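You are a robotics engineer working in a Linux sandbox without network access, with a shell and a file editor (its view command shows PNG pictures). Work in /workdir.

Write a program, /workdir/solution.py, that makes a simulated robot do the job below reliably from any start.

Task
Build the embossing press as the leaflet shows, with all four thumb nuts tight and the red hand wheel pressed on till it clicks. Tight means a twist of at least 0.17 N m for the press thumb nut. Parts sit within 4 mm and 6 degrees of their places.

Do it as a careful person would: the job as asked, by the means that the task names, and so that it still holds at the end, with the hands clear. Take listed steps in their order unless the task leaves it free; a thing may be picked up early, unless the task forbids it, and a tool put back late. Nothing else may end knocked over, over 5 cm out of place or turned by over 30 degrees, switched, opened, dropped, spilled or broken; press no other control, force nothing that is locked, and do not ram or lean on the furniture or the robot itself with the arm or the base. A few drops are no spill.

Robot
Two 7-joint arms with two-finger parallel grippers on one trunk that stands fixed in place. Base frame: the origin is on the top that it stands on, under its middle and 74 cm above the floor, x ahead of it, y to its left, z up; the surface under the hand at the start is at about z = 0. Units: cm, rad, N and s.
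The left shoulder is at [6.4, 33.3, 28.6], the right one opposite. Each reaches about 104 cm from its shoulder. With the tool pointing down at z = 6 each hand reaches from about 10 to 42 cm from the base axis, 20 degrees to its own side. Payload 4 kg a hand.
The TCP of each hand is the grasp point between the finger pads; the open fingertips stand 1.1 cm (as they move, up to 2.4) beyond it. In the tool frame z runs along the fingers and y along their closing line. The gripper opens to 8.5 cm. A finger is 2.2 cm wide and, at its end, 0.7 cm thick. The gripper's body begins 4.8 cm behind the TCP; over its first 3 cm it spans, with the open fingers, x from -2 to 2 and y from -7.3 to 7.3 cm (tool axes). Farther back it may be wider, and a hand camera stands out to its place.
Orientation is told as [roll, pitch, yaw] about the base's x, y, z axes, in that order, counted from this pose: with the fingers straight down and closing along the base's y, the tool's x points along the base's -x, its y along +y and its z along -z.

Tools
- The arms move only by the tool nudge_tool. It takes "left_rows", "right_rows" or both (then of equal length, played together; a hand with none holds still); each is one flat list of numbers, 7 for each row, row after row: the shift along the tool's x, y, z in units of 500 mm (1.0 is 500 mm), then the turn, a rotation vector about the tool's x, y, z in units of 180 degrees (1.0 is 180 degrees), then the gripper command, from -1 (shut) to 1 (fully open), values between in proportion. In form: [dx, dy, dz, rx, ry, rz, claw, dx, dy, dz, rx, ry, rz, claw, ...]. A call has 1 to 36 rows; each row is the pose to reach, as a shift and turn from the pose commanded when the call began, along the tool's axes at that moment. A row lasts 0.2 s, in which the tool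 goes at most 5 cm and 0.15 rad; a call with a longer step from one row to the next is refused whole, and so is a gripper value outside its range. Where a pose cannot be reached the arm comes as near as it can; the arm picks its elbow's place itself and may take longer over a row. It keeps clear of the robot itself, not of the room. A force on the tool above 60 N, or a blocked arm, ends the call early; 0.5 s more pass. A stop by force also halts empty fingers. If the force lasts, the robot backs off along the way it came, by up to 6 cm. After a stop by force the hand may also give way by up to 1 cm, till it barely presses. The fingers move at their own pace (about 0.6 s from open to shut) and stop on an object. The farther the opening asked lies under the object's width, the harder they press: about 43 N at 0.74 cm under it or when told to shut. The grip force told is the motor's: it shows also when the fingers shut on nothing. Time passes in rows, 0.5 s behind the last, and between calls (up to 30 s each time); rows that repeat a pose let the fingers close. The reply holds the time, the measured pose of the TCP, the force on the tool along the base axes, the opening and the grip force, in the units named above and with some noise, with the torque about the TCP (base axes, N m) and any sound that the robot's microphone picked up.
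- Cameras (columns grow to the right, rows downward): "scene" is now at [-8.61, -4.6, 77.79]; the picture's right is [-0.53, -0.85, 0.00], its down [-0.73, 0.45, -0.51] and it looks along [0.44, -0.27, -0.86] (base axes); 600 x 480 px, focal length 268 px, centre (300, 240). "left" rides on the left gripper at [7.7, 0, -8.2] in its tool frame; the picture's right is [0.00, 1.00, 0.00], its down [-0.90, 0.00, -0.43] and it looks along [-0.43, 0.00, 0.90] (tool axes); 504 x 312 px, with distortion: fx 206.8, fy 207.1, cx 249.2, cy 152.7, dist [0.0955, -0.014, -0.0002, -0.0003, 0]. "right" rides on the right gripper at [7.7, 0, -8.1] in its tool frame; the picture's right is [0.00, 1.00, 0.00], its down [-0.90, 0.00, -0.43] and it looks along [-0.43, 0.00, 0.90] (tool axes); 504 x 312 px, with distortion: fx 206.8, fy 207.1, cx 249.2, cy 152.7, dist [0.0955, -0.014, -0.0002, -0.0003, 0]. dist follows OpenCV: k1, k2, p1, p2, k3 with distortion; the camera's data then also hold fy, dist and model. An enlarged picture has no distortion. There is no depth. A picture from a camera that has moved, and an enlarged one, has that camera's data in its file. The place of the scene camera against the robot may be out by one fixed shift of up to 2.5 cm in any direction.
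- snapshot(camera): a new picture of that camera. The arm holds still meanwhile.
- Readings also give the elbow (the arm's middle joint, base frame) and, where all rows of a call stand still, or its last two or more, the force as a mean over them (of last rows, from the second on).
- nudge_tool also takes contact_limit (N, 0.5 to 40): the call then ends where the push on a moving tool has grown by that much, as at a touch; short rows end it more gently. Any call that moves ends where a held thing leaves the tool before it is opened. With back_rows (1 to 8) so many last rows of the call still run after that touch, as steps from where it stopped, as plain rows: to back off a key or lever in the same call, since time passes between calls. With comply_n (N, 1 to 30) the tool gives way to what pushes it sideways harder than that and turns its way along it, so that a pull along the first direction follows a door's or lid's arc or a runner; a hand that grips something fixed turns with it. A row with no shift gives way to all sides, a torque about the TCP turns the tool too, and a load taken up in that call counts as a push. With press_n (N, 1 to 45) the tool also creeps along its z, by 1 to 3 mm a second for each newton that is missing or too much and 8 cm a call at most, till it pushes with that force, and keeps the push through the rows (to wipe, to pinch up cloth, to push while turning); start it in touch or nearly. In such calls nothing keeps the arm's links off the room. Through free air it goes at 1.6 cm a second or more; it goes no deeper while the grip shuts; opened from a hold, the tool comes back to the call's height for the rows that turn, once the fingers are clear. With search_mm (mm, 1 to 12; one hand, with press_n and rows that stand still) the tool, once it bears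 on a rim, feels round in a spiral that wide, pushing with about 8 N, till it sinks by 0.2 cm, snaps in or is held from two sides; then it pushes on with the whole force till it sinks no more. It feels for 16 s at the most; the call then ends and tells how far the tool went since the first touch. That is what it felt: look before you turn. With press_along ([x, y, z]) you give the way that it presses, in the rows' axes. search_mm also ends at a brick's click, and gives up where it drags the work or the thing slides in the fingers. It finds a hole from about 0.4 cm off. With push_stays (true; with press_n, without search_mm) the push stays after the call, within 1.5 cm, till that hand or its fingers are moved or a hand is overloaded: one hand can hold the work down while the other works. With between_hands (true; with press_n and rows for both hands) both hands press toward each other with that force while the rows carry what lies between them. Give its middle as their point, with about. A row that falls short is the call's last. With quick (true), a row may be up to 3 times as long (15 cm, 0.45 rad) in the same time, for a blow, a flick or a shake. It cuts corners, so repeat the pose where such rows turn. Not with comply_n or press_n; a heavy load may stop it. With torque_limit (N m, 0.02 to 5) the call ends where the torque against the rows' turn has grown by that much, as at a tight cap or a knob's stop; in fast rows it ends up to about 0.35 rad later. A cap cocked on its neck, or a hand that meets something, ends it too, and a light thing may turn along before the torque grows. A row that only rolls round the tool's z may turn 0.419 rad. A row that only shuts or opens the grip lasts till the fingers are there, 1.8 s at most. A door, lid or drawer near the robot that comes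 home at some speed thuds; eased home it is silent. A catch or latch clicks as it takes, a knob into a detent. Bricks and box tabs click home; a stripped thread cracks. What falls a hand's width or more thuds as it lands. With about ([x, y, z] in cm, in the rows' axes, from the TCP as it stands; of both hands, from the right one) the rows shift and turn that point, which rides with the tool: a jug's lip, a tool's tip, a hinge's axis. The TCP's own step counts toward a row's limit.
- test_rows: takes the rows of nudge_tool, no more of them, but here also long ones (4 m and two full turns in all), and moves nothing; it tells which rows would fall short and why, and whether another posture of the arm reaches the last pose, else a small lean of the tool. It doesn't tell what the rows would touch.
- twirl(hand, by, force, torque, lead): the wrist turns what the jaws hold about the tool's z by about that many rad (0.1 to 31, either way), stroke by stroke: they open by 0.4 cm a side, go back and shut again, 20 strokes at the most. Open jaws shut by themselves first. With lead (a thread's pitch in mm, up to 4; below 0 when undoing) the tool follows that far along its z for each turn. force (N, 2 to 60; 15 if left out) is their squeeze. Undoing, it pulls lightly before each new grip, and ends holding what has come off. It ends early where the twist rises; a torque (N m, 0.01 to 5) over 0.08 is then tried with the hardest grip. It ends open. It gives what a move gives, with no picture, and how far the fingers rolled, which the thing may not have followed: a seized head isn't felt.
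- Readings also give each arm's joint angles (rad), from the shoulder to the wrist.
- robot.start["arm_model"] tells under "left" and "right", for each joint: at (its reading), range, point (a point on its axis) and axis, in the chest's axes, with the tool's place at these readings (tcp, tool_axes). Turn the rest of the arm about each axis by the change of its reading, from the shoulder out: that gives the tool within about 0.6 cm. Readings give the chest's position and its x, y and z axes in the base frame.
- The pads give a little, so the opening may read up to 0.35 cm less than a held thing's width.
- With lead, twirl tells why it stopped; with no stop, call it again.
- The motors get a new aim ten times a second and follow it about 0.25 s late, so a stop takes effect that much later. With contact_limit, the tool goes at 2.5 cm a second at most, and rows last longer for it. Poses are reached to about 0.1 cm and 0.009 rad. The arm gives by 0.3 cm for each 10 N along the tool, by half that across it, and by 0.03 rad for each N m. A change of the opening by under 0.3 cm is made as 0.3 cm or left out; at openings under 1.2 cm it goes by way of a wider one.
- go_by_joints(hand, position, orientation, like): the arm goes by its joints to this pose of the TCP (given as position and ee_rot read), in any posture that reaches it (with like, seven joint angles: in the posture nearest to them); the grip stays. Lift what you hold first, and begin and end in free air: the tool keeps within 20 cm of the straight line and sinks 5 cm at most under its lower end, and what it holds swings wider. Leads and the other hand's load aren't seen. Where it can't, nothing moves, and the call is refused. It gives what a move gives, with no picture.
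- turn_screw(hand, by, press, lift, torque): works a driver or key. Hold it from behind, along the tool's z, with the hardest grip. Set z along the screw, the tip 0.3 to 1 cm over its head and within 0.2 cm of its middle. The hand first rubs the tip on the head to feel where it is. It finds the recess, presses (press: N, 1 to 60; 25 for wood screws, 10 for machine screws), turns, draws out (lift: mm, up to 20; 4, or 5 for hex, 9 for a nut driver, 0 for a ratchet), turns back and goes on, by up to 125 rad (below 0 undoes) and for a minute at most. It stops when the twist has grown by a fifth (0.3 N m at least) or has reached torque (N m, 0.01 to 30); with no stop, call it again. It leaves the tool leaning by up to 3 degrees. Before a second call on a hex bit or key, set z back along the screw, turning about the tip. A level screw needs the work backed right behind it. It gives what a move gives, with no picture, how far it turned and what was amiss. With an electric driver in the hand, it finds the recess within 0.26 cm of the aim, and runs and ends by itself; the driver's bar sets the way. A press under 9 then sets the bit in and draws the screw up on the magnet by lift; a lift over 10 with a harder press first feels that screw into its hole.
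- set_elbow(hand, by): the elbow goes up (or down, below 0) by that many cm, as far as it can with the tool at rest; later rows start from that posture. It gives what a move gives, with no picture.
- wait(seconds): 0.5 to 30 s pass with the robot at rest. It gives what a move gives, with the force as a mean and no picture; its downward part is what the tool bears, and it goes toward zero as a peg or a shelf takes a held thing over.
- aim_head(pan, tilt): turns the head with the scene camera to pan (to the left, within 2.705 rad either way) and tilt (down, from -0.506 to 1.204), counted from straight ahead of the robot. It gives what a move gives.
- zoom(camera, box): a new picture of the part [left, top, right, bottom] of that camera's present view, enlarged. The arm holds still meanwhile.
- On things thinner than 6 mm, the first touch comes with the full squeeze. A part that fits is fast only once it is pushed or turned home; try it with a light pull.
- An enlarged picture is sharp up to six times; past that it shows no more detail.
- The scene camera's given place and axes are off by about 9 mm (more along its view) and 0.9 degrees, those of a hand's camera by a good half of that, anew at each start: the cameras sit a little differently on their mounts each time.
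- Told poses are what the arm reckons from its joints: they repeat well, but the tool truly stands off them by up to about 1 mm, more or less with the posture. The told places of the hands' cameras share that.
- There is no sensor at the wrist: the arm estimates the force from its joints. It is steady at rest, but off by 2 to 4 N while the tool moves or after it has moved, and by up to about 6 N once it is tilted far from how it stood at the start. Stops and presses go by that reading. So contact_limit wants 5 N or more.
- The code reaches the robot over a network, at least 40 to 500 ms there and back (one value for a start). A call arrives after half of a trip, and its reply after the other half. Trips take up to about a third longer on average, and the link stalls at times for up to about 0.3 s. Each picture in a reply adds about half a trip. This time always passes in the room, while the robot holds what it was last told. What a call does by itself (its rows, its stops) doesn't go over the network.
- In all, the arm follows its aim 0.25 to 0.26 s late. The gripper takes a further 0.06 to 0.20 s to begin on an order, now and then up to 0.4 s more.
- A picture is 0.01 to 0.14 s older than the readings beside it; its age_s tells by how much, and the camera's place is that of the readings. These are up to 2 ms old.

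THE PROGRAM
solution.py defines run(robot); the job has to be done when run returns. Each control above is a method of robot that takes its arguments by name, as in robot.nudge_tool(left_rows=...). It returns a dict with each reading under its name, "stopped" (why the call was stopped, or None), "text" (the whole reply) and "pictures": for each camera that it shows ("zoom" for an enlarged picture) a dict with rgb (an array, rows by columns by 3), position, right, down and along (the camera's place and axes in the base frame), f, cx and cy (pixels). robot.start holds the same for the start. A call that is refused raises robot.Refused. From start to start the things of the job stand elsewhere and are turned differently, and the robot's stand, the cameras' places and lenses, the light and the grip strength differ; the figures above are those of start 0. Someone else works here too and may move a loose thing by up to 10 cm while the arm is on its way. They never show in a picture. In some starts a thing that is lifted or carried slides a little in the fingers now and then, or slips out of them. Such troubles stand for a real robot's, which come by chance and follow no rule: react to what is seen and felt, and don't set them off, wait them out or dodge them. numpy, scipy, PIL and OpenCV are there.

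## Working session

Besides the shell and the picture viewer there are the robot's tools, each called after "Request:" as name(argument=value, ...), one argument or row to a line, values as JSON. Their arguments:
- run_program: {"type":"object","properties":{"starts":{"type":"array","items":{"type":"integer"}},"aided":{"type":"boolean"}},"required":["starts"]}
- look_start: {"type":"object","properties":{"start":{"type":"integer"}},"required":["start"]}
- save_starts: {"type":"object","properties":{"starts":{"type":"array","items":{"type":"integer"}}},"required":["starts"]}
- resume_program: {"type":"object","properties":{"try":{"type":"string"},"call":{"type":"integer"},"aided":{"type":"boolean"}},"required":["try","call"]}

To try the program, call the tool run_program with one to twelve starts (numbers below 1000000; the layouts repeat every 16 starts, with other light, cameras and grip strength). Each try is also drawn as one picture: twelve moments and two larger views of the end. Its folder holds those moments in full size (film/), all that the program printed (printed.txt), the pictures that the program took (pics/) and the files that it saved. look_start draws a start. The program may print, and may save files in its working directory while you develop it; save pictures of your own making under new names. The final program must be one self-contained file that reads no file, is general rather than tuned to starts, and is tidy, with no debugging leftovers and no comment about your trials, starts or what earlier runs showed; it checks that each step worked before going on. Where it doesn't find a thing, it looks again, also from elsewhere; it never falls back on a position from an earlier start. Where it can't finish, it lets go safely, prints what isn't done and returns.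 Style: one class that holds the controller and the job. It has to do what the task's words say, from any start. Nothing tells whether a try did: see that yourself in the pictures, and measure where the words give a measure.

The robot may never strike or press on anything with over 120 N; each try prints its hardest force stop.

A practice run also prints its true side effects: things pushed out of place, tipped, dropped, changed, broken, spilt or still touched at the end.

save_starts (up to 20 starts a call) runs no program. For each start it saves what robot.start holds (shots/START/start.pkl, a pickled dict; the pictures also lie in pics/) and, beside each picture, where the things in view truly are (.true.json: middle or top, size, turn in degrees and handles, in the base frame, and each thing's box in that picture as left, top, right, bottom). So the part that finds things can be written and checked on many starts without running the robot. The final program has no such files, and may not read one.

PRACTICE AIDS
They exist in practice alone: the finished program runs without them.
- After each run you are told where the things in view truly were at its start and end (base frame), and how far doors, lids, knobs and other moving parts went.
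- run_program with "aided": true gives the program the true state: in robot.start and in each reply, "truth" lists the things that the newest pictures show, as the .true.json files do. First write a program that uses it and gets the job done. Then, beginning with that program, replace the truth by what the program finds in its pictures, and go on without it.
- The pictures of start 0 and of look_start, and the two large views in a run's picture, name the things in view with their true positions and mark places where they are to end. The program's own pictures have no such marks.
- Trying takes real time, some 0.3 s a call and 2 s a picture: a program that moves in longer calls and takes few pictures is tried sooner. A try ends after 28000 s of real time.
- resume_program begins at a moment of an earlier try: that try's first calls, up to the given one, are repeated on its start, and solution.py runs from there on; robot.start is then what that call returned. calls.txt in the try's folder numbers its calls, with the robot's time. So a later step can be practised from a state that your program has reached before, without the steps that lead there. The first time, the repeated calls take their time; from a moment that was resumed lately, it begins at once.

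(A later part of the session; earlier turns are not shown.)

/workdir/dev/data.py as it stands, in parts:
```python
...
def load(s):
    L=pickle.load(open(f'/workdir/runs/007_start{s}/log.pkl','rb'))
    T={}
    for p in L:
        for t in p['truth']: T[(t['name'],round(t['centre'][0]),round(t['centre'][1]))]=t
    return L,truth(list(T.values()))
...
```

```bash
cd /workdir; cat src/c_kin.py src/d_vision.py
```

```text
# ---------------------------------------------------------------- arm kinematics

def arm_from(model, chest):
    """The joint screws of one arm in the base frame."""
    axes = unit(np.array(model["axis"], float) @ chest[:3, :3].T)
    tool_axes = Rotation.from_matrix(np.array(model["tool_axes"], float).T).as_matrix()
    points = apply(chest, model["point"])
    return Record(at=np.array(model["at"]), limits=np.array(model["range"]), axes=axes, points=points,
                  cross=np.array([np.cross(np.eye(3), a) for a in axes]), tool=chest @ pose(model["tcp"], tool_axes),
                  foot=points[0])


def forward(arm, q):
    """Tool poses, joint points and joint axes for rows of joint angles."""
    T = np.tile(np.eye(4), (len(q), 1, 1))
    points, axes = np.empty((2, len(q), 7, 3))
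    for j, K in enumerate(arm.cross):
        points[:, j] = T[:, :3, :3] @ arm.points[j] + T[:, :3, 3]
        axes[:, j] = T[:, :3, :3] @ arm.axes[j]
        a = (q[:, j] - arm.at[j])[:, None, None]
        joint = np.tile(np.eye(4), (len(q), 1, 1))
        joint[:, :3, :3] += np.sin(a) * K + (1 - np.cos(a)) * (K @ K)
        joint[:, :3, 3] = arm.points[j] - joint[:, :3, :3] @ arm.points[j]
        T = T @ joint
    return T @ arm.tool, points, axes


def solve_joints(arm, goals, q, rounds):
    """Brings rows of joint angles to their goals with the third joint kept; also tells which arrived."""
    q = q.copy()
    for _ in range(rounds):
        T, points, axes = forward(arm, q)
        error = np.c_[(goals[:, :3, 3] - T[:, :3, 3]) / 30,
                      Rotation.from_matrix(goals[:, :3, :3] @ T[:, :3, :3].transpose(0, 2, 1)).as_rotvec()]
        size = np.linalg.norm(error, axis=1)
        if size.max() < 1e-3:
            break
        J = np.concatenate([np.cross(axes, T[:, None, :3, 3] - points) / 30, axes], axis=2)
        J[:, 2] = 0
        damping = (1e-4 + 0.05 * size ** 2)[:, None, None] * np.eye(6)
        q += (J @ np.linalg.solve(J.transpose(0, 2, 1) @ J + damping, error[..., None]))[..., 0].clip(-0.5, 0.5)
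    return wrap(q), size < 3e-3


def postures(arm, paths):
    """For each path of tool poses: the cost of the best elbow-up posture along it, and its first joint angles."""
    paths = np.asarray(paths)
    swivels = np.array([0.0, -0.35, 0.35, -0.8, 0.8])
    goals = np.repeat(paths, len(swivels), axis=0)
    q = np.zeros((len(goals), 7)) + [0, 0.4, 0, 1.6, 0, 1.15, 0]
    q[:, 2] = np.tile(swivels, len(paths))
    wrist = goals[:, 0, :3, 3] - 31 * goals[:, 0, :3, 2] - arm.foot
    T, points, axes = forward(arm, q)
    now = points[:, 5] - arm.foot
    q[:, 0] = wrap(np.arctan2(wrist[:, 1], wrist[:, 0]) - np.arctan2(now[:, 1], now[:, 0])) * np.sign(arm.axes[0, 2])
    T, points, axes = forward(arm, q)
    q[:, 6] = np.arctan2((np.cross(T[:, :3, 0], goals[:, 0, :3, 0]) * axes[:, 6]).sum(axis=1),
                         (T[:, :3, 0] * goals[:, 0, :3, 0]).sum(axis=1))
    cost = 0.3 * np.abs(q[:, 2])
    worst = np.full(len(q), np.inf)
    for k in range(paths.shape[1]):
        before = q
        q, arrived = solve_joints(arm, goals[:, k], q, 14)
        if k == 0:
            first = q
        else:
            arrived &= np.abs(q - before).max(axis=1) < 2.0
        room = np.minimum(q - arm.limits[:, 0], arm.limits[:, 1] - q)
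        room[:, 3] = np.minimum(2.5 * (arm.limits[3, 1] - q[:, 3]), 0.7 * (q[:, 3] - 0.2))
        room[:, 5] = np.minimum(2 * room[:, 5], q[:, 5] + 0.4)
        worst = np.minimum(worst, np.where(arrived, room.min(axis=1), -1))
    cost = np.where(worst > 0.1, cost + 3 * np.maximum(0.7 - worst, 0) ** 2 / 0.36, np.inf).reshape(len(paths), -1)
    best = cost.argmin(axis=1)
    return cost.min(axis=1), first.reshape(len(paths), -1, 7)[np.arange(len(paths)), best]


# ---------------------------------------------------------------- vision: colours, edges and model fitting

BINS = 8


def ramp(x, zero, one):
    return np.clip((x - zero) / (one - zero), 0, 1)


def log_colour(rgb):
    """Redness, yellowness and brightness."""
    r, g, b = np.moveaxis(np.log(cv2.GaussianBlur(rgb.astype(np.float32), (0, 0), 0.8) + 8), -1, 0)
    return np.stack([r - g, g - b, g], axis=-1)


def wood_colour(rgb):
    """The colour of the wooden top in a wide picture; it serves as the white balance."""
    c = log_colour(rgb).reshape(-1, 3)
    c = c[c[:, 2] > np.median(c[:, 2]) - 0.4]
    warmth = c[:, 0] + c[:, 1]
    return np.median(c[warmth > np.median(warmth)], axis=0)


def colour_maps(rgb, wood):
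    u, v, light = np.moveaxis(log_colour(rgb) - wood + (0.15, 0.21, 0), -1, 0)
    grey = ramp(np.hypot(u, v), 0.19, 0.12)
    glare = ramp(rgb[..., :2].min(axis=-1).astype(float), 235, 248) * ramp(v, 0.0, 0.1)
    return {"teal": ramp(u, -0.12, -0.25),
            "orange": ramp(u, 0.26, 0.35) * ramp(v, 0.08, 0.16) * ramp(v - u, 0.12, 0.02),
            "red": ramp(u, 0.22, 0.38) * ramp(v, 0.14, 0.06),
            "brass": np.maximum(ramp(v, 0.33, 0.48) * ramp(v - u, 0.15, 0.3), glare),
            "light": grey * ramp(light, -0.55, -0.25),
            "dark": grey * ramp(light, 0.05, -0.2) * ramp(v, 0.04, 0.0),
            "black": grey * ramp(light, -0.4, -0.7),
            "wood": ramp(np.hypot(u - 0.16, v - 0.23), 0.19, 0.12)}


def make_view(picture, lens, wood, screens=()):
    """A picture made ready for fitting. lens corrects the camera's told pose; screens are (shape, pose) in front."""
    axes = Rotation.from_matrix(np.c_[picture["right"], picture["down"], picture["along"]]).as_matrix()
    rgb, told = np.asarray(picture["rgb"]), pose(picture["position"], axes)
    tone = 16 * np.sqrt(cv2.GaussianBlur(rgb.astype(np.float32), (0, 0), 0.8) + 10)
    return Record(rgb=rgb, tone=tone, told=told, camera=told @ lens, f=picture["f"], screens=list(screens),
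                  centre=np.array([picture["cx"], picture["cy"]]) - 0.5, size=np.array(rgb.shape[1::-1]),
                  colours=colour_maps(rgb, wood), edges={})


def project(view, points):
    p = apply(inv(view.camera), points)
    return p[..., :2] / np.maximum(p[..., 2:], 0.5) * view.f + view.centre


def ground_points(view, pixels, z):
    rays = np.c_[(pixels - view.centre) / view.f, np.ones(len(pixels))] @ view.camera[:3, :3].T
    return view.camera[:3, 3] + rays * (z - view.camera[2, 3]) / np.minimum(rays[:, 2:], -1e-3)


def inside(view, pixels, margin=2):
    return ((pixels > margin) & (pixels < view.size - 1 - margin)).all(axis=-1)


def sample(image, pixels, *layer):
    x, y = (np.clip(pixels[..., k] + 0.5, 0, image.shape[-1 - k] - 1).astype(int) for k in (0, 1))
    return image[(*layer, y, x)]


def edge_maps(view, blur):
    """Edge strength by direction, spread over about blur pixels."""
    blur = int(np.clip(round(blur), 0, 12))
    if "fine" not in view.edges:
        gx, gy = (cv2.Sobel(view.tone, cv2.CV_32F, *d, scale=0.125) for d in ((1, 0), (0, 1)))
        xx, yy, xy = (gx * gx).sum(axis=2), (gy * gy).sum(axis=2), (gx * gy).sum(axis=2)
        size, doubled = np.maximum(np.sqrt(xx + yy) - 1.0, 0), np.arctan2(-2 * xy, yy - xx)
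        view.edges["fine"] = [size / (size + 5) * np.maximum(np.cos(doubled - 2 * np.pi * k / BINS), 0) ** 2
                              for k in range(BINS)]
    if blur not in view.edges:
        disc = cv2.getStructuringElement(cv2.MORPH_ELLIPSE, (2 * (blur // 2) + 1,) * 2)
        maps = np.array([cv2.GaussianBlur(cv2.dilate(m, disc), (0, 0), 0.5 + blur / 2) for m in view.edges["fine"]])
        view.edges[blur] = maps - 0.5 * maps.mean(axis=0)
    return view.edges[blur]


def facing(shape, index, eye):
    """Which edge points face an eye given in the shape's frame (one eye, or rows of them)."""
    a, b = (eye @ n[index].T > (n[index] * shape.points[index]).sum(axis=1) for n in (shape.n1, shape.n2))
    return np.where(shape.smooth[index], a != b, a | b)


def in_sight(view, points, blockers):
    seen = inside(view, project(view, points))
    for shape, T in [*blockers, *view.screens]:
        seen[seen] = ~hidden(shape, T, view.camera[:3, 3], points[seen])
    return seen


def visible_edges(view, shape, T, blockers):
    index = np.flatnonzero(facing(shape, slice(None), apply(inv(T), view.camera[:3, 3])))
    return index[in_sight(view, apply(T, shape.points[index]), [(shape, T), *blockers])]


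def pose_scores(view, part, poses, index, core, blur):
    """How well the part, at each of the poses, explains the edges and colours of the view."""
    shape, maps, out = part.shape, edge_maps(view, blur), []
    points = np.r_[shape.points[index], shape.points[index] + shape.along[index], core].astype(np.float32)
    n = len(index)
    for chunk in np.array_split(inv(view.camera) @ poses, 1 + len(poses) * len(points) // 400000):
        p = points @ chunk[:, :3, :3].transpose(0, 2, 1).astype(np.float32) + chunk[:, None, :3, 3].astype(np.float32)
        pixels = p[..., :2] / np.maximum(p[..., 2:], 0.5) * np.float32(view.f) + view.centre.astype(np.float32)
        run = pixels[:, n:2 * n] - pixels[:, :n]
        eyes = -np.einsum("nij,ni->nj", chunk[:, :3, :3], chunk[:, :3, 3])
        weight = np.hypot(run[..., 0], run[..., 1]) * facing(shape, index, eyes)
        direction = np.rint(np.arctan2(run[..., 1], run[..., 0]) * (BINS / np.pi)).astype(int) % BINS
        edge = sample(maps, pixels[:, :n], direction) * inside(view, pixels[:, :n])
        colour = sample(view.colours[part.colour], pixels[:, 2 * n:]).mean(axis=1) if len(core) else 1.0
        out.append((weight * edge).sum(axis=1) / (weight.sum(axis=1) + 1e-6) * (0.15 + 0.85 * colour))
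    return np.concatenate(out)


def stepped(T, about, vectors):
    """The poses that T takes after steps (rows of shift and rotation) in the frame about."""
    steps = np.tile(np.eye(4), (len(vectors), 1, 1))
    steps[:, :3, :3], steps[:, :3, 3] = Rotation.from_rotvec(vectors[:, 3:]).as_matrix(), vectors[:, :3]
    return about @ steps @ inv(about) @ T


def search_pose(views, part, T, about, spread, blockers):
    """Coarse search near T by rounds of sampling; gives the best step, in units of spread."""
    random = np.random.default_rng(0)
    radius = np.linalg.norm(apply(inv(about) @ T, part.shape.corners), axis=1).max()
    reach = max(spread[:2].max(), 0.6 * radius * spread[3:].max())
    prepared = []
    for view in views:
        index = random.permutation(visible_edges(view, part.shape, T, blockers))[:250]
        core = part.core[in_sight(view, apply(T, part.core), blockers)]
        prepared.append((view, index, core, reach * view.f / np.linalg.norm(view.camera[:3, 3] - T[:3, 3])))
    best, scale = np.zeros((1, 6)), 1.0
    while scale == 1 or scale * max(p[3] for p in prepared) > 0.7:
        tries = np.r_[best, best[random.integers(len(best), size=900)] + scale * random.normal(size=(900, 6))]
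        poses = stepped(T, about, tries * spread)
        score = sum(pose_scores(view, part, poses, index, core, 0.5 * scale * pixels)
                    for view, index, core, pixels in prepared)
        best = tries[np.argsort(-score * np.exp(-0.006 * (tries ** 2).sum(axis=1)))[:30]]
        scale *= 0.4
    return best[0]


def match_edges(view, shape, T, index, reach):
    """For edge points of a shape: their picture normals, how far along them an edge lies, its strength, a weight."""
    pixels = project(view, apply(T, shape.points[index]))
    run = project(view, apply(T, shape.points[index] + shape.along[index])) - pixels
    tangent = unit(run)
    normal = tangent[:, ::-1] * (1, -1)
    steps = np.arange(-int(reach) - 3, int(reach) + 4)
    profile = 0
    for side in (-1.5, 0, 1.5):
        at = (pixels[:, None] + steps[:, None] * normal[:, None] + side * tangent[:, None]).astype(np.float32)
        profile = profile + cv2.remap(view.tone, at[..., 0], at[..., 1], cv2.INTER_LINEAR,
                                      borderMode=cv2.BORDER_REPLICATE)
    slope = np.linalg.norm(profile[:, 2:] - profile[:, :-2], axis=2) / 6
    before, middle, after, steps = slope[:, :-2], slope[:, 1:-1], slope[:, 2:], steps[2:-2]
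    merit = np.sqrt(middle) * (middle >= before) * (middle > after) * np.exp(-0.5 * (steps / (0.6 * reach)) ** 2)
    pick = np.arange(len(index)), merit.argmax(axis=1)
    a, b, c = before[pick], middle[pick], after[pick]
    offset = steps[pick[1]] + np.clip(0.5 * (a - c) / np.minimum(a - 2 * b + c, -1e-6), -0.5, 0.5)
    return normal, offset, ramp(b, 1.0, 6.0) * (merit[pick] > 0), np.minimum(np.linalg.norm(run, axis=1), 8)


def fit_pose(views, part, T, spread, about=None, blockers=(), search=True):
    """Fits the part's pose, expected within spread (three shifts, three turns in the frame about) of T."""
    shape, start = part.shape, T
    spread = np.maximum(np.array(spread, float), 1e-5)
    about = pose(apply(T, part.core.mean(axis=0))) if about is None else about
    x = search_pose(views, part, T, about, spread, blockers) if search else np.zeros(6)
    for round_, reach in enumerate((5, 4, 3, 2.5, 2, 2)):
        poses = stepped(start, about, np.r_[[x], x + 0.01 * np.eye(6)] * spread)
        T = poses[0]
        if round_ % 3 == 0:
            edges = [visible_edges(view, shape, T, blockers) for view in views]
        rows = []
        for view, index in zip(views, edges):
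            if len(index):
                normal, *found = match_edges(view, shape, T, index, reach)
                pixels = np.array([project(view, apply(P, shape.points[index])) for P in poses])
                rows.append(np.column_stack([((pixels[1:] - pixels[0]) * normal).sum(axis=2).T / 0.01, *found]))
        if not rows:
            return Record(pose=start, support=0.0, colour=0.0, score=0.0, length=0.0, step=np.zeros(6))
        rows = np.vstack(rows)
        J, (offset, strength, length) = rows[:, :6], rows[:, 6:].T
        dx = np.zeros(6)
        for _ in range(5):
            weight = strength * length / 25 / (1 + ((offset - J @ dx) / (0.35 * reach)) ** 2) ** 1.5
            dx = np.linalg.solve((J.T * weight) @ J + np.eye(6), (J.T * weight) @ offset - x)
        x = x + dx
    T = stepped(start, about, x[None] * spread)[0]
    support = (length * strength * np.exp(-0.5 * ((offset - J @ dx) / 1.5) ** 2)).sum() / length.sum()
    core = apply(T, part.core)
    colours = np.concatenate([sample(view.colours[part.colour], project(view, core[in_sight(view, core, blockers)]))
                              for view in views])
    colour = colours.mean() if len(colours) else 0.5
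    return Record(pose=T, support=support, colour=colour, score=support * (0.15 + 0.85 * colour),
                  length=length.sum(), step=x * spread)


def spot(view, part, rest, area, count):
    """The likeliest places of a part anywhere in the view. rest is its pose on the origin; area tests places."""
    random = np.random.default_rng(0)
    middle = apply(rest, part.core.mean(axis=0))
    radius = np.linalg.norm(apply(rest, part.shape.corners) - middle, axis=1).max()
    pitch = np.clip(0.13 * radius, 0.3, 0.9)
    pixels_per_cm = view.f / (view.camera[2, 3] - middle[2])
    stride = max(1.0, pitch * pixels_per_cm)
    pixels = np.stack(np.meshgrid(*(np.arange(0, n - 1, stride) for n in view.size)), axis=-1).reshape(-1, 2)
    near_colour = cv2.GaussianBlur(view.colours[part.colour].astype(np.float32), (0, 0), 0.3 * radius * pixels_per_cm)
    places = ground_points(view, pixels[sample(near_colour, pixels) > 0.2], middle[2])
    places = places[area(places)]
    places = places[in_sight(view, places, [])]
    upright = rest[2, 2] > 0.99 or rest[2, 2] < -0.99
    whole = 2 * np.pi / (part.repeats if upright and part.repeats else 1)
    yaws = [0.0] if upright and not part.repeats else np.arange(0, whole, 1.3 * pitch / radius)
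    if not len(places):
        return []
    poses = np.tile([turn(Z, yaw) @ shift(*-middle) @ rest for yaw in yaws], (len(places), 1, 1))
    poses[:, :3, 3] += np.repeat(places, len(yaws), axis=0)
    core = part.core @ poses[:, :3, :3].transpose(0, 2, 1) + poses[:, None, :3, 3]
    poses = poses[sample(view.colours[part.colour], project(view, core)).mean(axis=1) > 0.55]
    if not len(poses):
        return []
    outline = np.unique(np.concatenate([visible_edges(view, part.shape, T, []) for T in random.choice(poses, 6)]))
    outline = random.permutation(outline)
    for points, keep in ((60, 3000), (300, 400)):
        poses = poses[np.argsort(-pose_scores(view, part, poses, outline[:points], part.core, stride))[:keep]]
    found = []
    while len(poses) and len(found) < count:
        found.append(fit_pose([view], part, poses[0], (pitch, pitch, 0, 0, 0, pitch / radius * (len(yaws) > 1))))
        apart = np.linalg.norm(poses[:, :2, 3] - poses[0, :2, 3], axis=1) > min(radius, 3.0)
        poses = poses[apart | (poses[:, :3, :2] * poses[0, :3, :2]).sum(axis=1).min(axis=1).__lt__(0.8)]
    return sorted(found, key=lambda fit: -fit.score)
```

```bash
cd /workdir; cat dev/ctl0.py dev/v1.py dev/data.py dev/t1.py dev/mont.py; cat solution.py | tail -90
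```

```text
import pickle,time
class C:
    def __init__(s,robot):
        s.robot=robot; s.state=robot.start; s.log=[]
        import os
        st=robot.start
        chest=pose(st['chest position'],Rotation.from_matrix(np.array(st['chest axes']).T).as_matrix())
        am=st.get('arm_model') or pickle.load(open('/workdir/shots/1/start.pkl','rb'))['arm_model']
        s.arms={h:arm_from(am[h],chest) for h in('left','right')}
        s.claw={h:(1 if st[h+'_gripper_force']<5 and st[h+'_grip_width']>8.4 else -1 if st[h+'_gripper_force']>5 else st[h+'_grip_width']/4.25-1) for h in s.arms}
    def call(s,name,**k):
        r=getattr(s.robot,name)(**k)
        if 'left_position' in r: s.state=r
        return r
    def tcp(s,h): return pose(s.state[h+'_position'],Rotation.from_euler('xyz',s.state[h+'_ee_rot']).as_matrix())@DOWN
    def show(s,h,tag=''):
        r=s.state
        extra=[l for l in r['text'].split('\n') if not l.startswith(('left_','right_','chest','head','time','left joints','right joints'))]
        print(tag,h[0],r['time'],r[h+'_position'],r[h+'_ee_rot'],'F',r[h+'_wrist_force'],'T',r[h+'_ft_torque'],'w',r[h+'_grip_width'],r[h+'_gripper_force'],'q',np.round(r[h+'_joint angles'],2).tolist(),extra)
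    def move(s,h,goal,pace=3.0,turn_pace=0.12,hold=1,width=None,**k):
        if width is not None: s.claw[h]=width/4.25-1
        v=vector_of(inv(s.tcp(h))@goal)
        n=int(min(36-hold,max(1,np.ceil(np.linalg.norm(v[:3])/pace),np.ceil(np.linalg.norm(v[3:])/turn_pace))))
        rows=[np.r_[v[:3]/50*i/n,v[3:]/np.pi*i/n,s.claw[h]] for i in list(range(1,n+1))+[n]*hold]
        return s.call('nudge_tool',**{h+'_rows':np.concatenate(rows).tolist()},**k)
    def grip(s,h,width):
        s.claw[h]=width/4.25-1
        return s.call('nudge_tool',**{h+'_rows':[0,0,0,0,0,0,s.claw[h]]})
    def go(s,h,goal,then=()):
        c,q=postures(s.arms[h],[[goal]+list(then)])
        if not np.isfinite(c[0]): print('no posture',goal[:3,3])
        return s.call('go_by_joints',hand=h,position=goal[:3,3].tolist(),orientation=Rotation.from_matrix(goal[:3,:3]@DOWN[:3,:3]).as_euler('xyz').tolist(),like=q[0].tolist())
    def pic(s,cam,box=None,tag=''):
        r=s.robot.snapshot(camera=cam) if box is None else s.robot.zoom(camera=cam,box=[int(b) for b in box])
        p=dict(r['pictures'][cam if box is None else 'zoom']); p['tag']=tag;p['cam']=cam;p['box']=box
        if cam!='scene': p['tcp']=s.tcp(cam);p['q']=s.state[cam+'_joint angles'];p['w']=s.state[cam+'_grip_width']
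        s.log.append(p); return p
import pickle,time,os,sys
os.environ['OMP_NUM_THREADS']='1';os.environ['OPENBLAS_NUM_THREADS']='1'
for f in 'a_geom b_parts c_kin d_vision'.split(): exec(open(f'/workdir/src/{f}.py').read())
from mont import mont
from data import *
def draw(v,items,scale=2,blockers=(),text=None):
    im=cv2.resize(v.rgb[...,::-1],None,fx=scale,fy=scale,interpolation=cv2.INTER_CUBIC)
    im=(255*(im/255.)**0.8).astype(np.uint8)
    for sh,T in items:
        i=visible_edges(v,sh,T,blockers)
        for u in (project(v,apply(T,sh.points[i]))+0.5)*scale-0.5: cv2.circle(im,tuple((u*16).round().astype(int)),12,(255,0,255),-1,cv2.LINE_AA,4)
    if text: cv2.putText(im,text,(3,14),0,0.5,(0,255,255),1)
    return im
def hv(p,wood,lens=np.eye(4)): return make_view(p,lens,wood,[(hand_shape(round(p['w'],1)),p['tcp'])])
import pickle,numpy as np
NAMES={'embossing press base':'base','teal side frame':'frame','orange pressure block':'block','steel roller':'steel roller','black drive roller':'drive roller','white press bed':'bed','brass star die':'die','teal top plate':'top plate','press thumb nut':'nut','red hand wheel':'wheel'}
def truth(things):
    out=[]
    tray=[t['yaw'] for t in things if t['name'] in('teal side frame','orange pressure block')]
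    for t in things:
        k=NAMES.get(t['name'])
        if not k: continue
        x,y,z=t['centre']; yaw=np.radians(t['yaw']); z=t['foot_top_z'][0]
        if 'roller' in k:
            if not tray: continue
            yaw=np.radians(tray[0]); z=2.4
            if k=='drive roller': x-=1.1*np.cos(yaw); y-=1.1*np.sin(yaw)
        out.append((k,(x,y,z,yaw)))
    return out
def load(s):
    L=pickle.load(open(f'/workdir/runs/007_start{s}/log.pkl','rb'))
    T={}
    for p in L:
        for t in p['truth']: T[(t['name'],round(t['centre'][0]),round(t['centre'][1]))]=t
    return L,truth(list(T.values()))
STARTS=(4,10,13,15,19,37)
from v1 import *
from collections import defaultdict
good=defaultdict(list);bad=defaultdict(list);tm=defaultdict(float);miss=[]
for s in STARTS:
    L,T=load(s); wood=wood_colour(L[1]['rgb'])
    for j,p in enumerate(L):
        if p['tag']!='over' or j==0: continue
        v=hv(p,wood)
        for k,part in KINDS.items():
            t=time.time(); F=spot(v,part,shift(z=part.rest),lambda P:np.ones(len(P),bool),6 if k=='nut' else 4 if k in('frame','block') else 3); tm[k]+=time.time()-t
            tr=[f for n,f in T if n==k]; hit=set()
            for f in F:
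                e=[np.linalg.norm(f.pose[:2,3]-x[:2])+(abs(wrap((yaw_of(f.pose)-x[3])*part.repeats))/max(part.repeats,1)*3) for x in tr]
                if min(e)<1.8:
                    if np.argmin(e) not in hit: good[k].append(f.score)
                    hit.add(np.argmin(e))
                else: bad[k].append((round(float(f.score),2),round(float(min(np.linalg.norm(f.pose[:2,3]-x[:2]) for x in tr)),1)))
            for i,x in enumerate(tr):
                if i not in hit and in_sight(v,apply(flat(*x),part.shape.corners),[]).all(): miss.append((s,j,k))
for k in KINDS: print(k,'t',round(tm[k]/18,2),'good',len(good[k]),np.sort(good[k])[[0,1,2,len(good[k])//2]].round(2) if len(good[k])>2 else good[k],'bad',sorted(bad[k])[::-1][:6])
print(miss)
import sys,cv2,numpy as np
def mont(files,out,cols=4,scale=1.0,label=True):
    ims=[cv2.imread(f) if isinstance(f,str) else f for f in files]
    ims=[cv2.resize(i,None,fx=scale,fy=scale,interpolation=cv2.INTER_CUBIC if scale>1 else cv2.INTER_AREA) for i in ims]
    h=max(i.shape[0] for i in ims);w=max(i.shape[1] for i in ims)
    rows=(len(ims)+cols-1)//cols
    M=np.zeros((rows*h,cols*w,3),np.uint8)
    for k,i in enumerate(ims):
        i=i.copy()
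        if label and isinstance(files[k],str): cv2.putText(i,files[k][-34:],(3,12),0,0.4,(0,255,255),1)
        M[k//cols*h:k//cols*h+i.shape[0],k%cols*w:k%cols*w+i.shape[1]]=i
    cv2.imwrite(out,M)
if __name__=='__main__':
    mont(sys.argv[4:],sys.argv[1],int(sys.argv[2]),float(sys.argv[3]))
        q, arrived = solve_joints(arm, goals[:, k], q, 14)
        if k == 0:
            first = q
        else:
            arrived &= np.abs(q - before).max(axis=1) < 2.0
        room = np.minimum(q - arm.limits[:, 0], arm.limits[:, 1] - q)
        room[:, 3] = np.minimum(2.5 * (arm.limits[3, 1] - q[:, 3]), 0.7 * (q[:, 3] - 0.2))
        room[:, 5] = np.minimum(2 * room[:, 5], q[:, 5] + 0.4)
        worst = np.minimum(worst, np.where(arrived, room.min(axis=1), -1))
    cost = np.where(worst > 0.1, cost + 3 * np.maximum(0.7 - worst, 0) ** 2 / 0.36, np.inf).reshape(len(paths), -1)
    best = cost.argmin(axis=1)
    return cost.min(axis=1), first.reshape(len(paths), -1, 7)[np.arange(len(paths)), best]
import pickle,time
class C:
    def __init__(s,robot):
        s.robot=robot; s.state=robot.start; s.log=[]
        import os
        st=robot.start
        chest=pose(st['chest position'],Rotation.from_matrix(np.array(st['chest axes']).T).as_matrix())
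        am=st.get('arm_model') or pickle.load(open('/workdir/shots/1/start.pkl','rb'))['arm_model']
        s.arms={h:arm_from(am[h],chest) for h in('left','right')}
        s.claw={h:(1 if st[h+'_gripper_force']<5 and st[h+'_grip_width']>8.4 else -1 if st[h+'_gripper_force']>5 else st[h+'_grip_width']/4.25-1) for h in s.arms}
    def call(s,name,**k):
        r=getattr(s.robot,name)(**k)
        if 'left_position' in r: s.state=r
        return r
    def tcp(s,h): return pose(s.state[h+'_position'],Rotation.from_euler('xyz',s.state[h+'_ee_rot']).as_matrix())@DOWN
    def show(s,h,tag=''):
        r=s.state
        extra=[l for l in r['text'].split('\n') if not l.startswith(('left_','right_','chest','head','time','left joints','right joints'))]
        print(tag,h[0],r['time'],r[h+'_position'],r[h+'_ee_rot'],'F',r[h+'_wrist_force'],'T',r[h+'_ft_torque'],'w',r[h+'_grip_width'],r[h+'_gripper_force'],'q',np.round(r[h+'_joint angles'],2).tolist(),extra)
    def move(s,h,goal,pace=3.0,turn_pace=0.12,hold=1,width=None,**k):
        if width is not None: s.claw[h]=width/4.25-1
        v=vector_of(inv(s.tcp(h))@goal)
        n=int(min(36-hold,max(1,np.ceil(np.linalg.norm(v[:3])/pace),np.ceil(np.linalg.norm(v[3:])/turn_pace))))
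        rows=[np.r_[v[:3]/50*i/n,v[3:]/np.pi*i/n,s.claw[h]] for i in list(range(1,n+1))+[n]*hold]
        return s.call('nudge_tool',**{h+'_rows':np.concatenate(rows).tolist()},**k)
    def grip(s,h,width):
        s.claw[h]=width/4.25-1
        return s.call('nudge_tool',**{h+'_rows':[0,0,0,0,0,0,s.claw[h]]})
    def go(s,h,goal,then=()):
        c,q=postures(s.arms[h],[[goal]+list(then)])
        if not np.isfinite(c[0]): print('no posture',goal[:3,3])
        return s.call('go_by_joints',hand=h,position=goal[:3,3].tolist(),orientation=Rotation.from_matrix(goal[:3,:3]@DOWN[:3,:3]).as_euler('xyz').tolist(),like=q[0].tolist())
    def pic(s,cam,box=None,tag=''):
        r=s.robot.snapshot(camera=cam) if box is None else s.robot.zoom(camera=cam,box=[int(b) for b in box])
        p=dict(r['pictures'][cam if box is None else 'zoom']); p['tag']=tag;p['cam']=cam;p['box']=box
        if cam!='scene': p['tcp']=s.tcp(cam);p['q']=s.state[cam+'_joint angles'];p['w']=s.state[cam+'_grip_width']
        s.log.append(p); return p
def run(robot):
    c=C(robot)
    T={}
    for t in robot.start['truth']: T.setdefault(t['name'],[]).append(np.array(t['centre'],float))
    base=T['embossing press base'][0]
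    h=min(c.arms,key=lambda h:np.linalg.norm((c.arms[h].foot-base)[:2])); o='left' if h=='right' else 'right'
    for x in (h,o):
        p=c.tcp(x); p[2,3]=max(p[2,3],32); c.move(x,p)
    f=c.arms[o].foot
    c.go(o,flat(f[0]+35,f[1],32,np.pi/2)@DOWN)
    def view(tag,tgt,dist,leans,yaws,z,top=19):
        P=[]
        for lean in leans:
            for yaw in yaws:
                R=turn(Z,yaw)@turn(Y,0.445-lean)@DOWN
                P.append(pose(tgt-R[:3,:3]@(np.array([7.7,0,-8.15])+dist*np.array([-.43,0,.903])),R[:3,:3]))
        cost,q=postures(c.arms[h],[[p] for p in P])
        cost=cost+0.3*np.abs(q-c.state[h+'_joint angles']).max(1)
        if not np.isfinite(cost.min()): print('none',tag); return
        p=P[cost.argmin()]
        try:
            if c.tcp(h)[2,3]<top-1: c.move(h,shift(z=top-c.tcp(h)[2,3])@c.tcp(h),hold=0)
            c.go(h,shift(z=max(0,top-p[2,3]))@p,[p]); c.move(h,p,hold=2)
        except robot.Refused as e: print(tag,e); return
        w,hh=252/z,156/z
        c.pic(h,[max(0,249-w),max(0,153-hh),min(504,249+w),min(312,153+hh)],tag)['target']=tgt
        c.log[-1]['truth']=robot.wait(seconds=0.5)['truth']
        for t in c.log[-1]['truth']:
            l=T.setdefault(t['name'],[]); p=np.array(t['centre'],float)
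            if all(np.linalg.norm(p-x)>1 for x in l): l.append(p)
    ys=np.arange(8)*np.pi/4
    view('over',base*[1,1,0],45,[0.1,0.3],ys,1.0)
    view('over',base*[1,1,0],45,[0.1,0.3],ys,1.5)
    view('over',T['steel roller'][0]*[1,1,0],40,[0.1,0.3],ys,1.5)
    for n in ['teal side frame','orange pressure block','steel roller','black drive roller']:
        for p in list(T[n]): view(n,p,25 if 'frame' in n else 24,[0.15,0.445],ys,2.6 if 'block' not in n else 4)
    for y in np.arange(4)*np.pi/2: view('base',base*[1,1,0]+[0,0,7],26,[0.445,0.2],[y,y+0.3,y-0.3],1.9)
    view('over',T['red hand wheel'][0]*[1,1,0],40,[0.1,0.3],ys,1.5)
    for n in ['white press bed','brass star die','teal top plate','press thumb nut','red hand wheel']:
        for p in list(T[n])[:2]: view(n,p,22,[0.15,0.445],ys,2.2 if 'bed' in n else 2.6 if 'plate' in n else 4)
    pickle.dump(c.log,open('log.pkl','wb'))
```

View /workdir/start0/pics/000_scene.png

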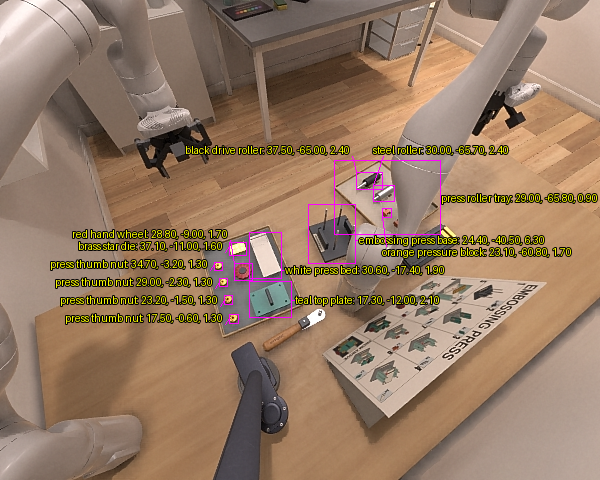

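View /workdir/dev/leaf.png

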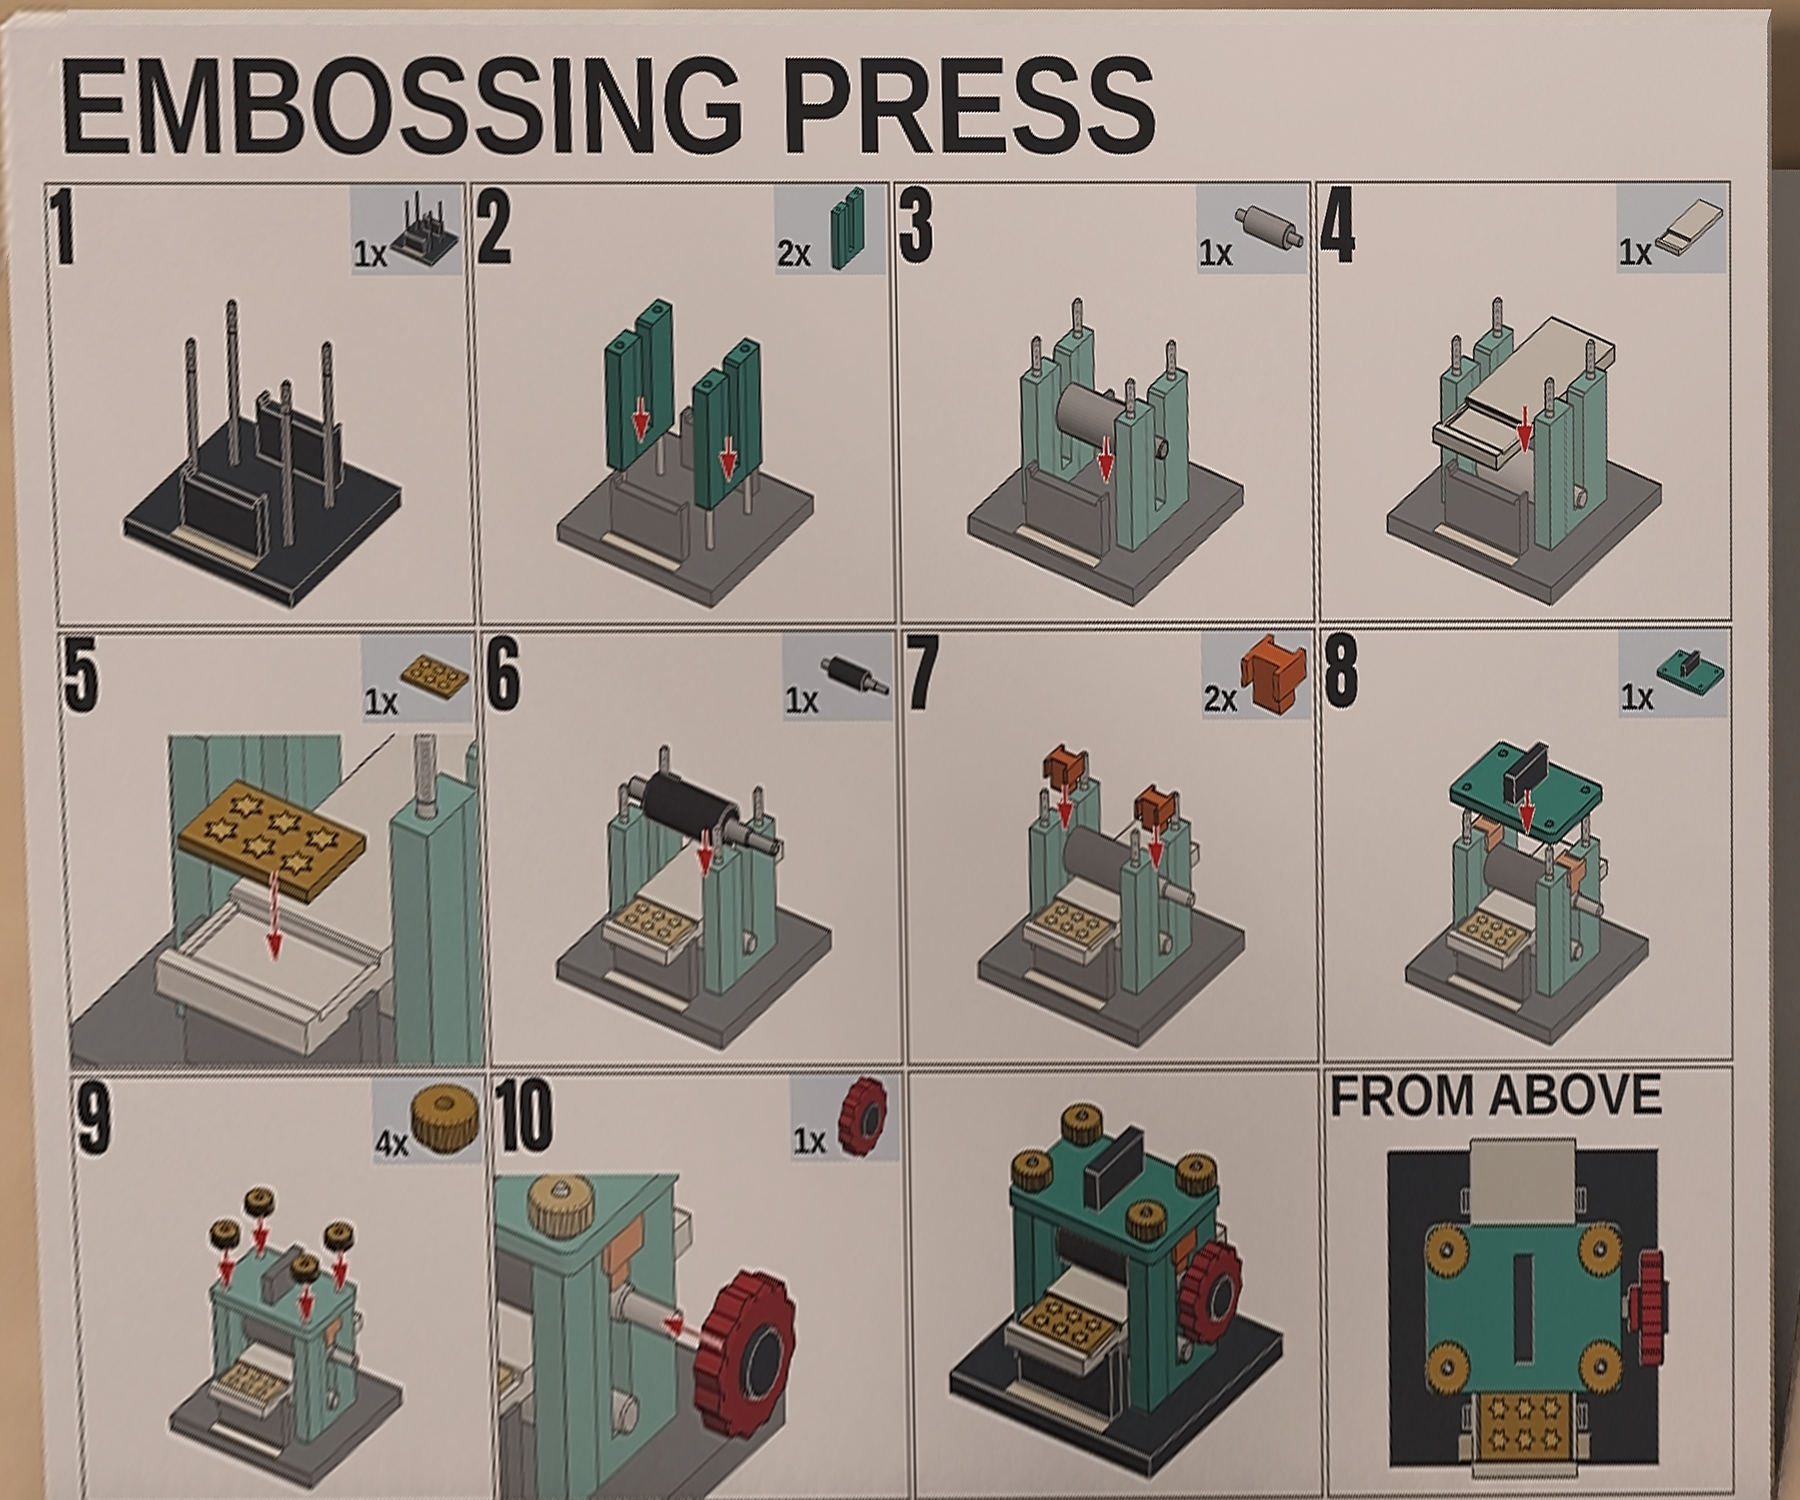

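```bash
cd /workdir; ls runs/007_start19 runs/007_start19/pics | head -60; python3 dev/mont.py dev/m.png 4 0.75 $(ls runs/007_start19/pics/*zoom*.png | head -24); cat runs/007_start19/printed.txt | head; ls shots/1
```

```text
runs/007_start19:
calls.txt
film
film.png
log.pkl
pics
printed.txt
solution.py

runs/007_start19/pics:
000_left.json
000_left.png
000_right.json
000_right.png
000_scene.json
000_scene.png
007_zoom.json
007_zoom.png
011_zoom.json
011_zoom.png
016_zoom.json
016_zoom.png
021_zoom.json
021_zoom.png
026_zoom.json
026_zoom.png
030_zoom.json
030_zoom.png
037_zoom.json
037_zoom.png
043_zoom.json
043_zoom.png
049_zoom.json
049_zoom.png
055_zoom.json
055_zoom.png
059_zoom.json
059_zoom.png
065_zoom.json
065_zoom.png
070_zoom.json
070_zoom.png
075_zoom.json
075_zoom.png
079_zoom.json
079_zoom.png
085_zoom.json
085_zoom.png
092_zoom.json
092_zoom.png
098_zoom.json
098_zoom.png
104_zoom.json
104_zoom.png
110_zoom.json
110_zoom.png
pics
start.pkl
```

View /workdir/dev/m.png

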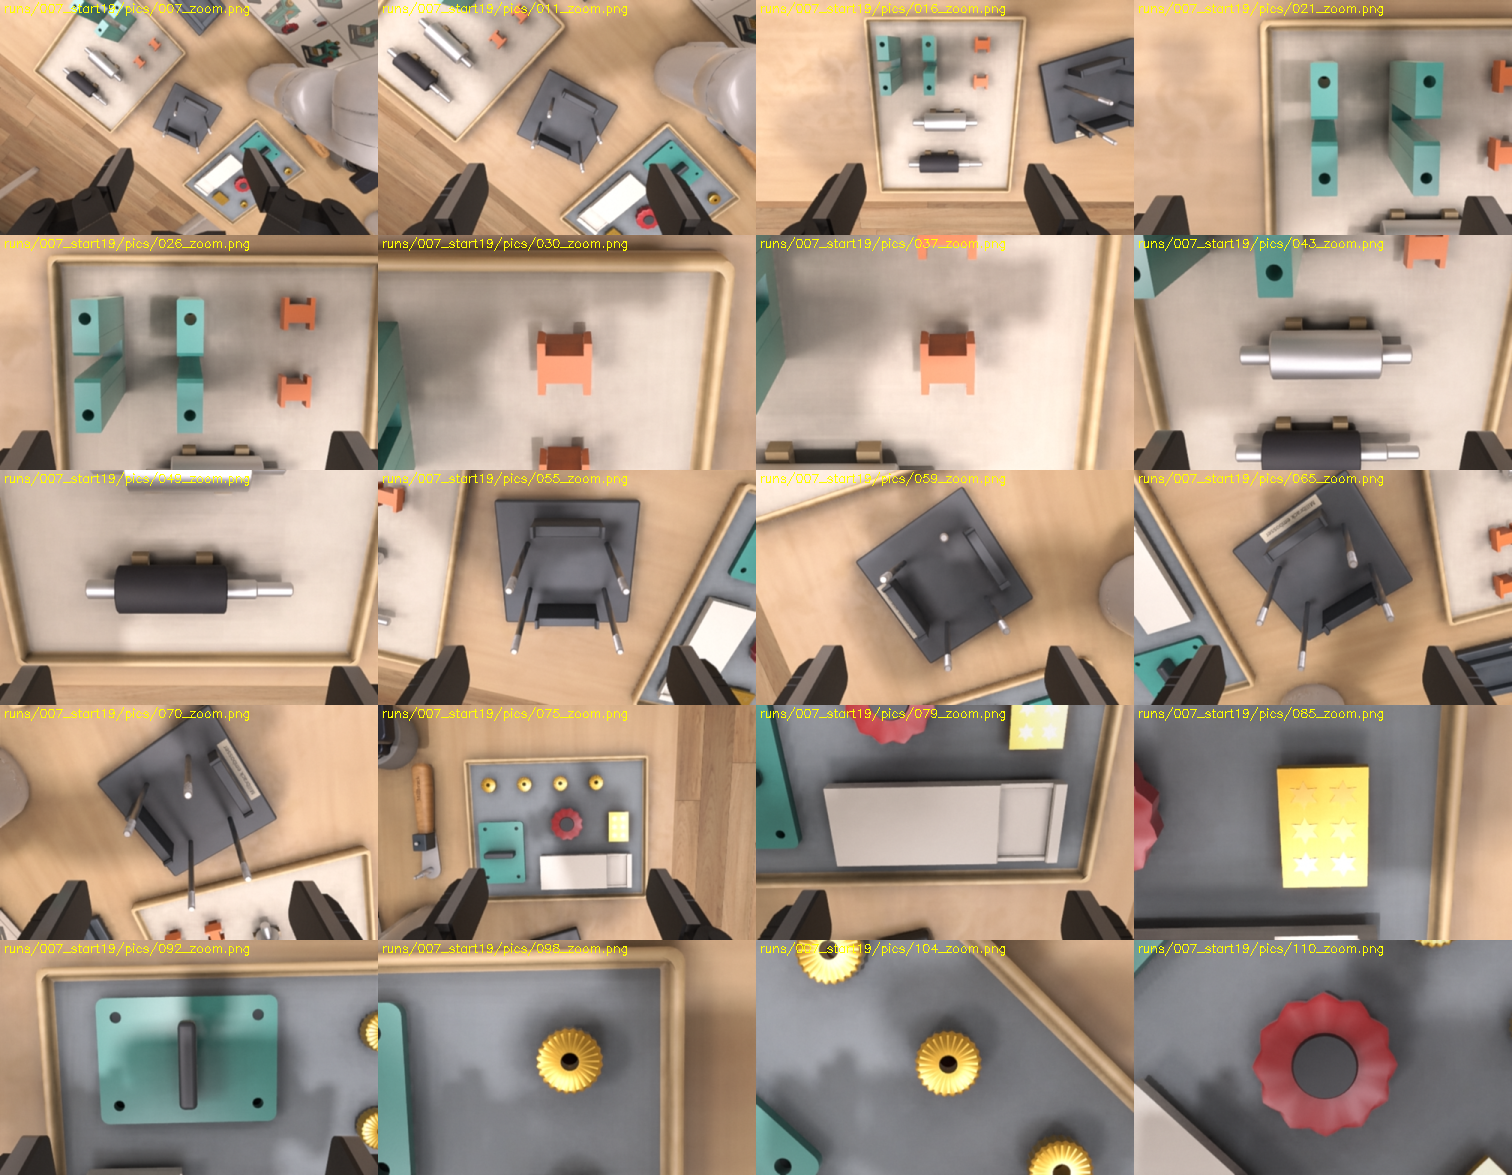

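```bash
cd /workdir; cat dev/e5.py; python3 - <<'E'
import json,glob
for s in range(16):
    t=json.load(open(glob.glob(f'shots/{s}/pics/*scene*.true.json')[0]))
    t=t if isinstance(t,list) else t.get('things',t)
    d={}
    for x in t: d.setdefault(x['name'],[]).append(x)
    def f(n): 
        return ' '.join(f"({x['centre'][0]:.0f},{x['centre'][1]:.0f},{x.get('yaw',0):.0f})" for x in d.get(n,[]))
    print(s,'base',f('embossing press base'),'rt',f('press roller tray'),'bt',f('press bed tray'),'plate',f('teal top plate'),'fr',f('teal side frame'),[k for k in d if k not in('embossing press base','press roller tray','press bed tray','teal top plate','teal side frame','orange pressure block','steel roller','black drive roller','white press bed','brass star die','press thumb nut','red hand wheel')])
E
```

```text
def run(robot):
    c=C(robot)
    T={}
    for t in robot.start['truth']: T.setdefault(t['name'],[]).append(np.array(t['centre'],float))
    base=T['embossing press base'][0]
    h=min(c.arms,key=lambda h:np.linalg.norm((c.arms[h].foot-base)[:2])); o='left' if h=='right' else 'right'
    for x in (h,o):
        p=c.tcp(x); p[2,3]=max(p[2,3],32); c.move(x,p)
    f=c.arms[o].foot
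    c.go(o,flat(f[0]+35,f[1],32,np.pi/2)@DOWN)
    def view(tag,tgt,dist,leans,yaws,z,top=19):
        P=[]
        for lean in leans:
            for yaw in yaws:
                R=turn(Z,yaw)@turn(Y,0.445-lean)@DOWN
                P.append(pose(tgt-R[:3,:3]@(np.array([7.7,0,-8.15])+dist*np.array([-.43,0,.903])),R[:3,:3]))
        cost,q=postures(c.arms[h],[[p] for p in P])
        cost=cost+0.3*np.abs(q-c.state[h+'_joint angles']).max(1)
        if not np.isfinite(cost.min()): print('none',tag); return
        p=P[cost.argmin()]
        try:
            if c.tcp(h)[2,3]<top-1: c.move(h,shift(z=top-c.tcp(h)[2,3])@c.tcp(h),hold=0)
            c.go(h,shift(z=max(0,top-p[2,3]))@p,[p]); c.move(h,p,hold=2)
        except robot.Refused as e: print(tag,e); return
        w,hh=252/z,156/z
        c.pic(h,[max(0,249-w),max(0,153-hh),min(504,249+w),min(312,153+hh)],tag)['target']=tgt
        c.log[-1]['truth']=robot.wait(seconds=0.5)['truth']
        for t in c.log[-1]['truth']:
            l=T.setdefault(t['name'],[]); p=np.array(t['centre'],float)
            if all(np.linalg.norm(p-x)>1 for x in l): l.append(p)
    ys=np.arange(8)*np.pi/4
    view('over',base*[1,1,0],45,[0.1,0.3],ys,1.0)
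    view('over',base*[1,1,0],45,[0.1,0.3],ys,1.5)
    view('over',T['steel roller'][0]*[1,1,0],40,[0.1,0.3],ys,1.5)
    for n in ['teal side frame','orange pressure block','steel roller','black drive roller']:
        for p in list(T[n]): view(n,p,25 if 'frame' in n else 24,[0.15,0.445],ys,2.6 if 'block' not in n else 4)
    for y in np.arange(4)*np.pi/2: view('base',base*[1,1,0]+[0,0,7],26,[0.445,0.2],[y,y+0.3,y-0.3],1.9)
    view('over',T['red hand wheel'][0]*[1,1,0],40,[0.1,0.3],ys,1.5)
    for n in ['white press bed','brass star die','teal top plate','press thumb nut','red hand wheel']:
        for p in list(T[n])[:2]: view(n,p,22,[0.15,0.445],ys,2.2 if 'bed' in n else 2.6 if 'plate' in n else 4)
    pickle.dump(c.log,open('log.pkl','wb'))
0 base (24,-40,169) rt (29,-66,95) bt  plate (17,-12,81) fr (21,-74,95) (21,-68,95) []
1 base (24,-36,22) rt  bt (24,-10,89) plate (15,-13,89) fr (22,-73,91) (22,-67,91) []
2 base (28,-38,-103) rt (28,-63,87) bt (29,-9,87) plate (20,-12,87) fr (19,-70,87) []
3 base (27,-41,107) rt (30,-65,90) bt  plate (19,-19,91) fr (22,-72,90) (22,-67,90) []
4 base (44,25,83) rt  bt  plate (53,50,47) fr (12,5,42) (17,9,42) ['roller handle']
5 base (23,-40,-55) rt (31,-66,88) bt  plate (16,-14,89) fr (22,-73,88) (22,-68,88) []
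6 base (27,-36,-101) rt (31,-65,93) bt  plate (19,-17,96) fr (23,-73,93) (22,-68,93) []
7 base (25,-37,154) rt  bt (30,-10,89) plate (20,-13,89) fr (20,-70,90) (20,-65,90) []
8 base (29,-39,-132) rt (29,-63,88) bt  plate (21,-16,90) fr (20,-70,88) (21,-65,88) []
9 base (20,-39,-14) rt  bt  plate (20,-18,98) fr (20,-71,92) (19,-65,92) ['iron type holder']
10 base (20,-40,0) rt  bt (28,-13,85) plate (18,-16,85) fr (22,-74,86) (22,-68,86) []
11 base (24,-36,126) rt  bt (27,-11,92) plate (17,-15,92) fr (21,-73,88) (21,-68,88) []
12 base (25,-40,32) rt  bt  plate (18,-16,83) fr (20,-74,88) (20,-68,88) ['iron type holder']
13 base (24,-39,-90) rt  bt  plate (17,-13,76) fr (19,-71,83) (20,-66,83) ['iron type holder']
14 base (24,-31,165) rt (34,-58,97) bt  plate (26,-8,94) fr (26,-67,97) (25,-61,97) []
15 base (32,-32,-154) rt (33,-59,91) bt (32,-6,95) plate (23,-10,95) fr (25,-67,91) (25,-61,91) []
```

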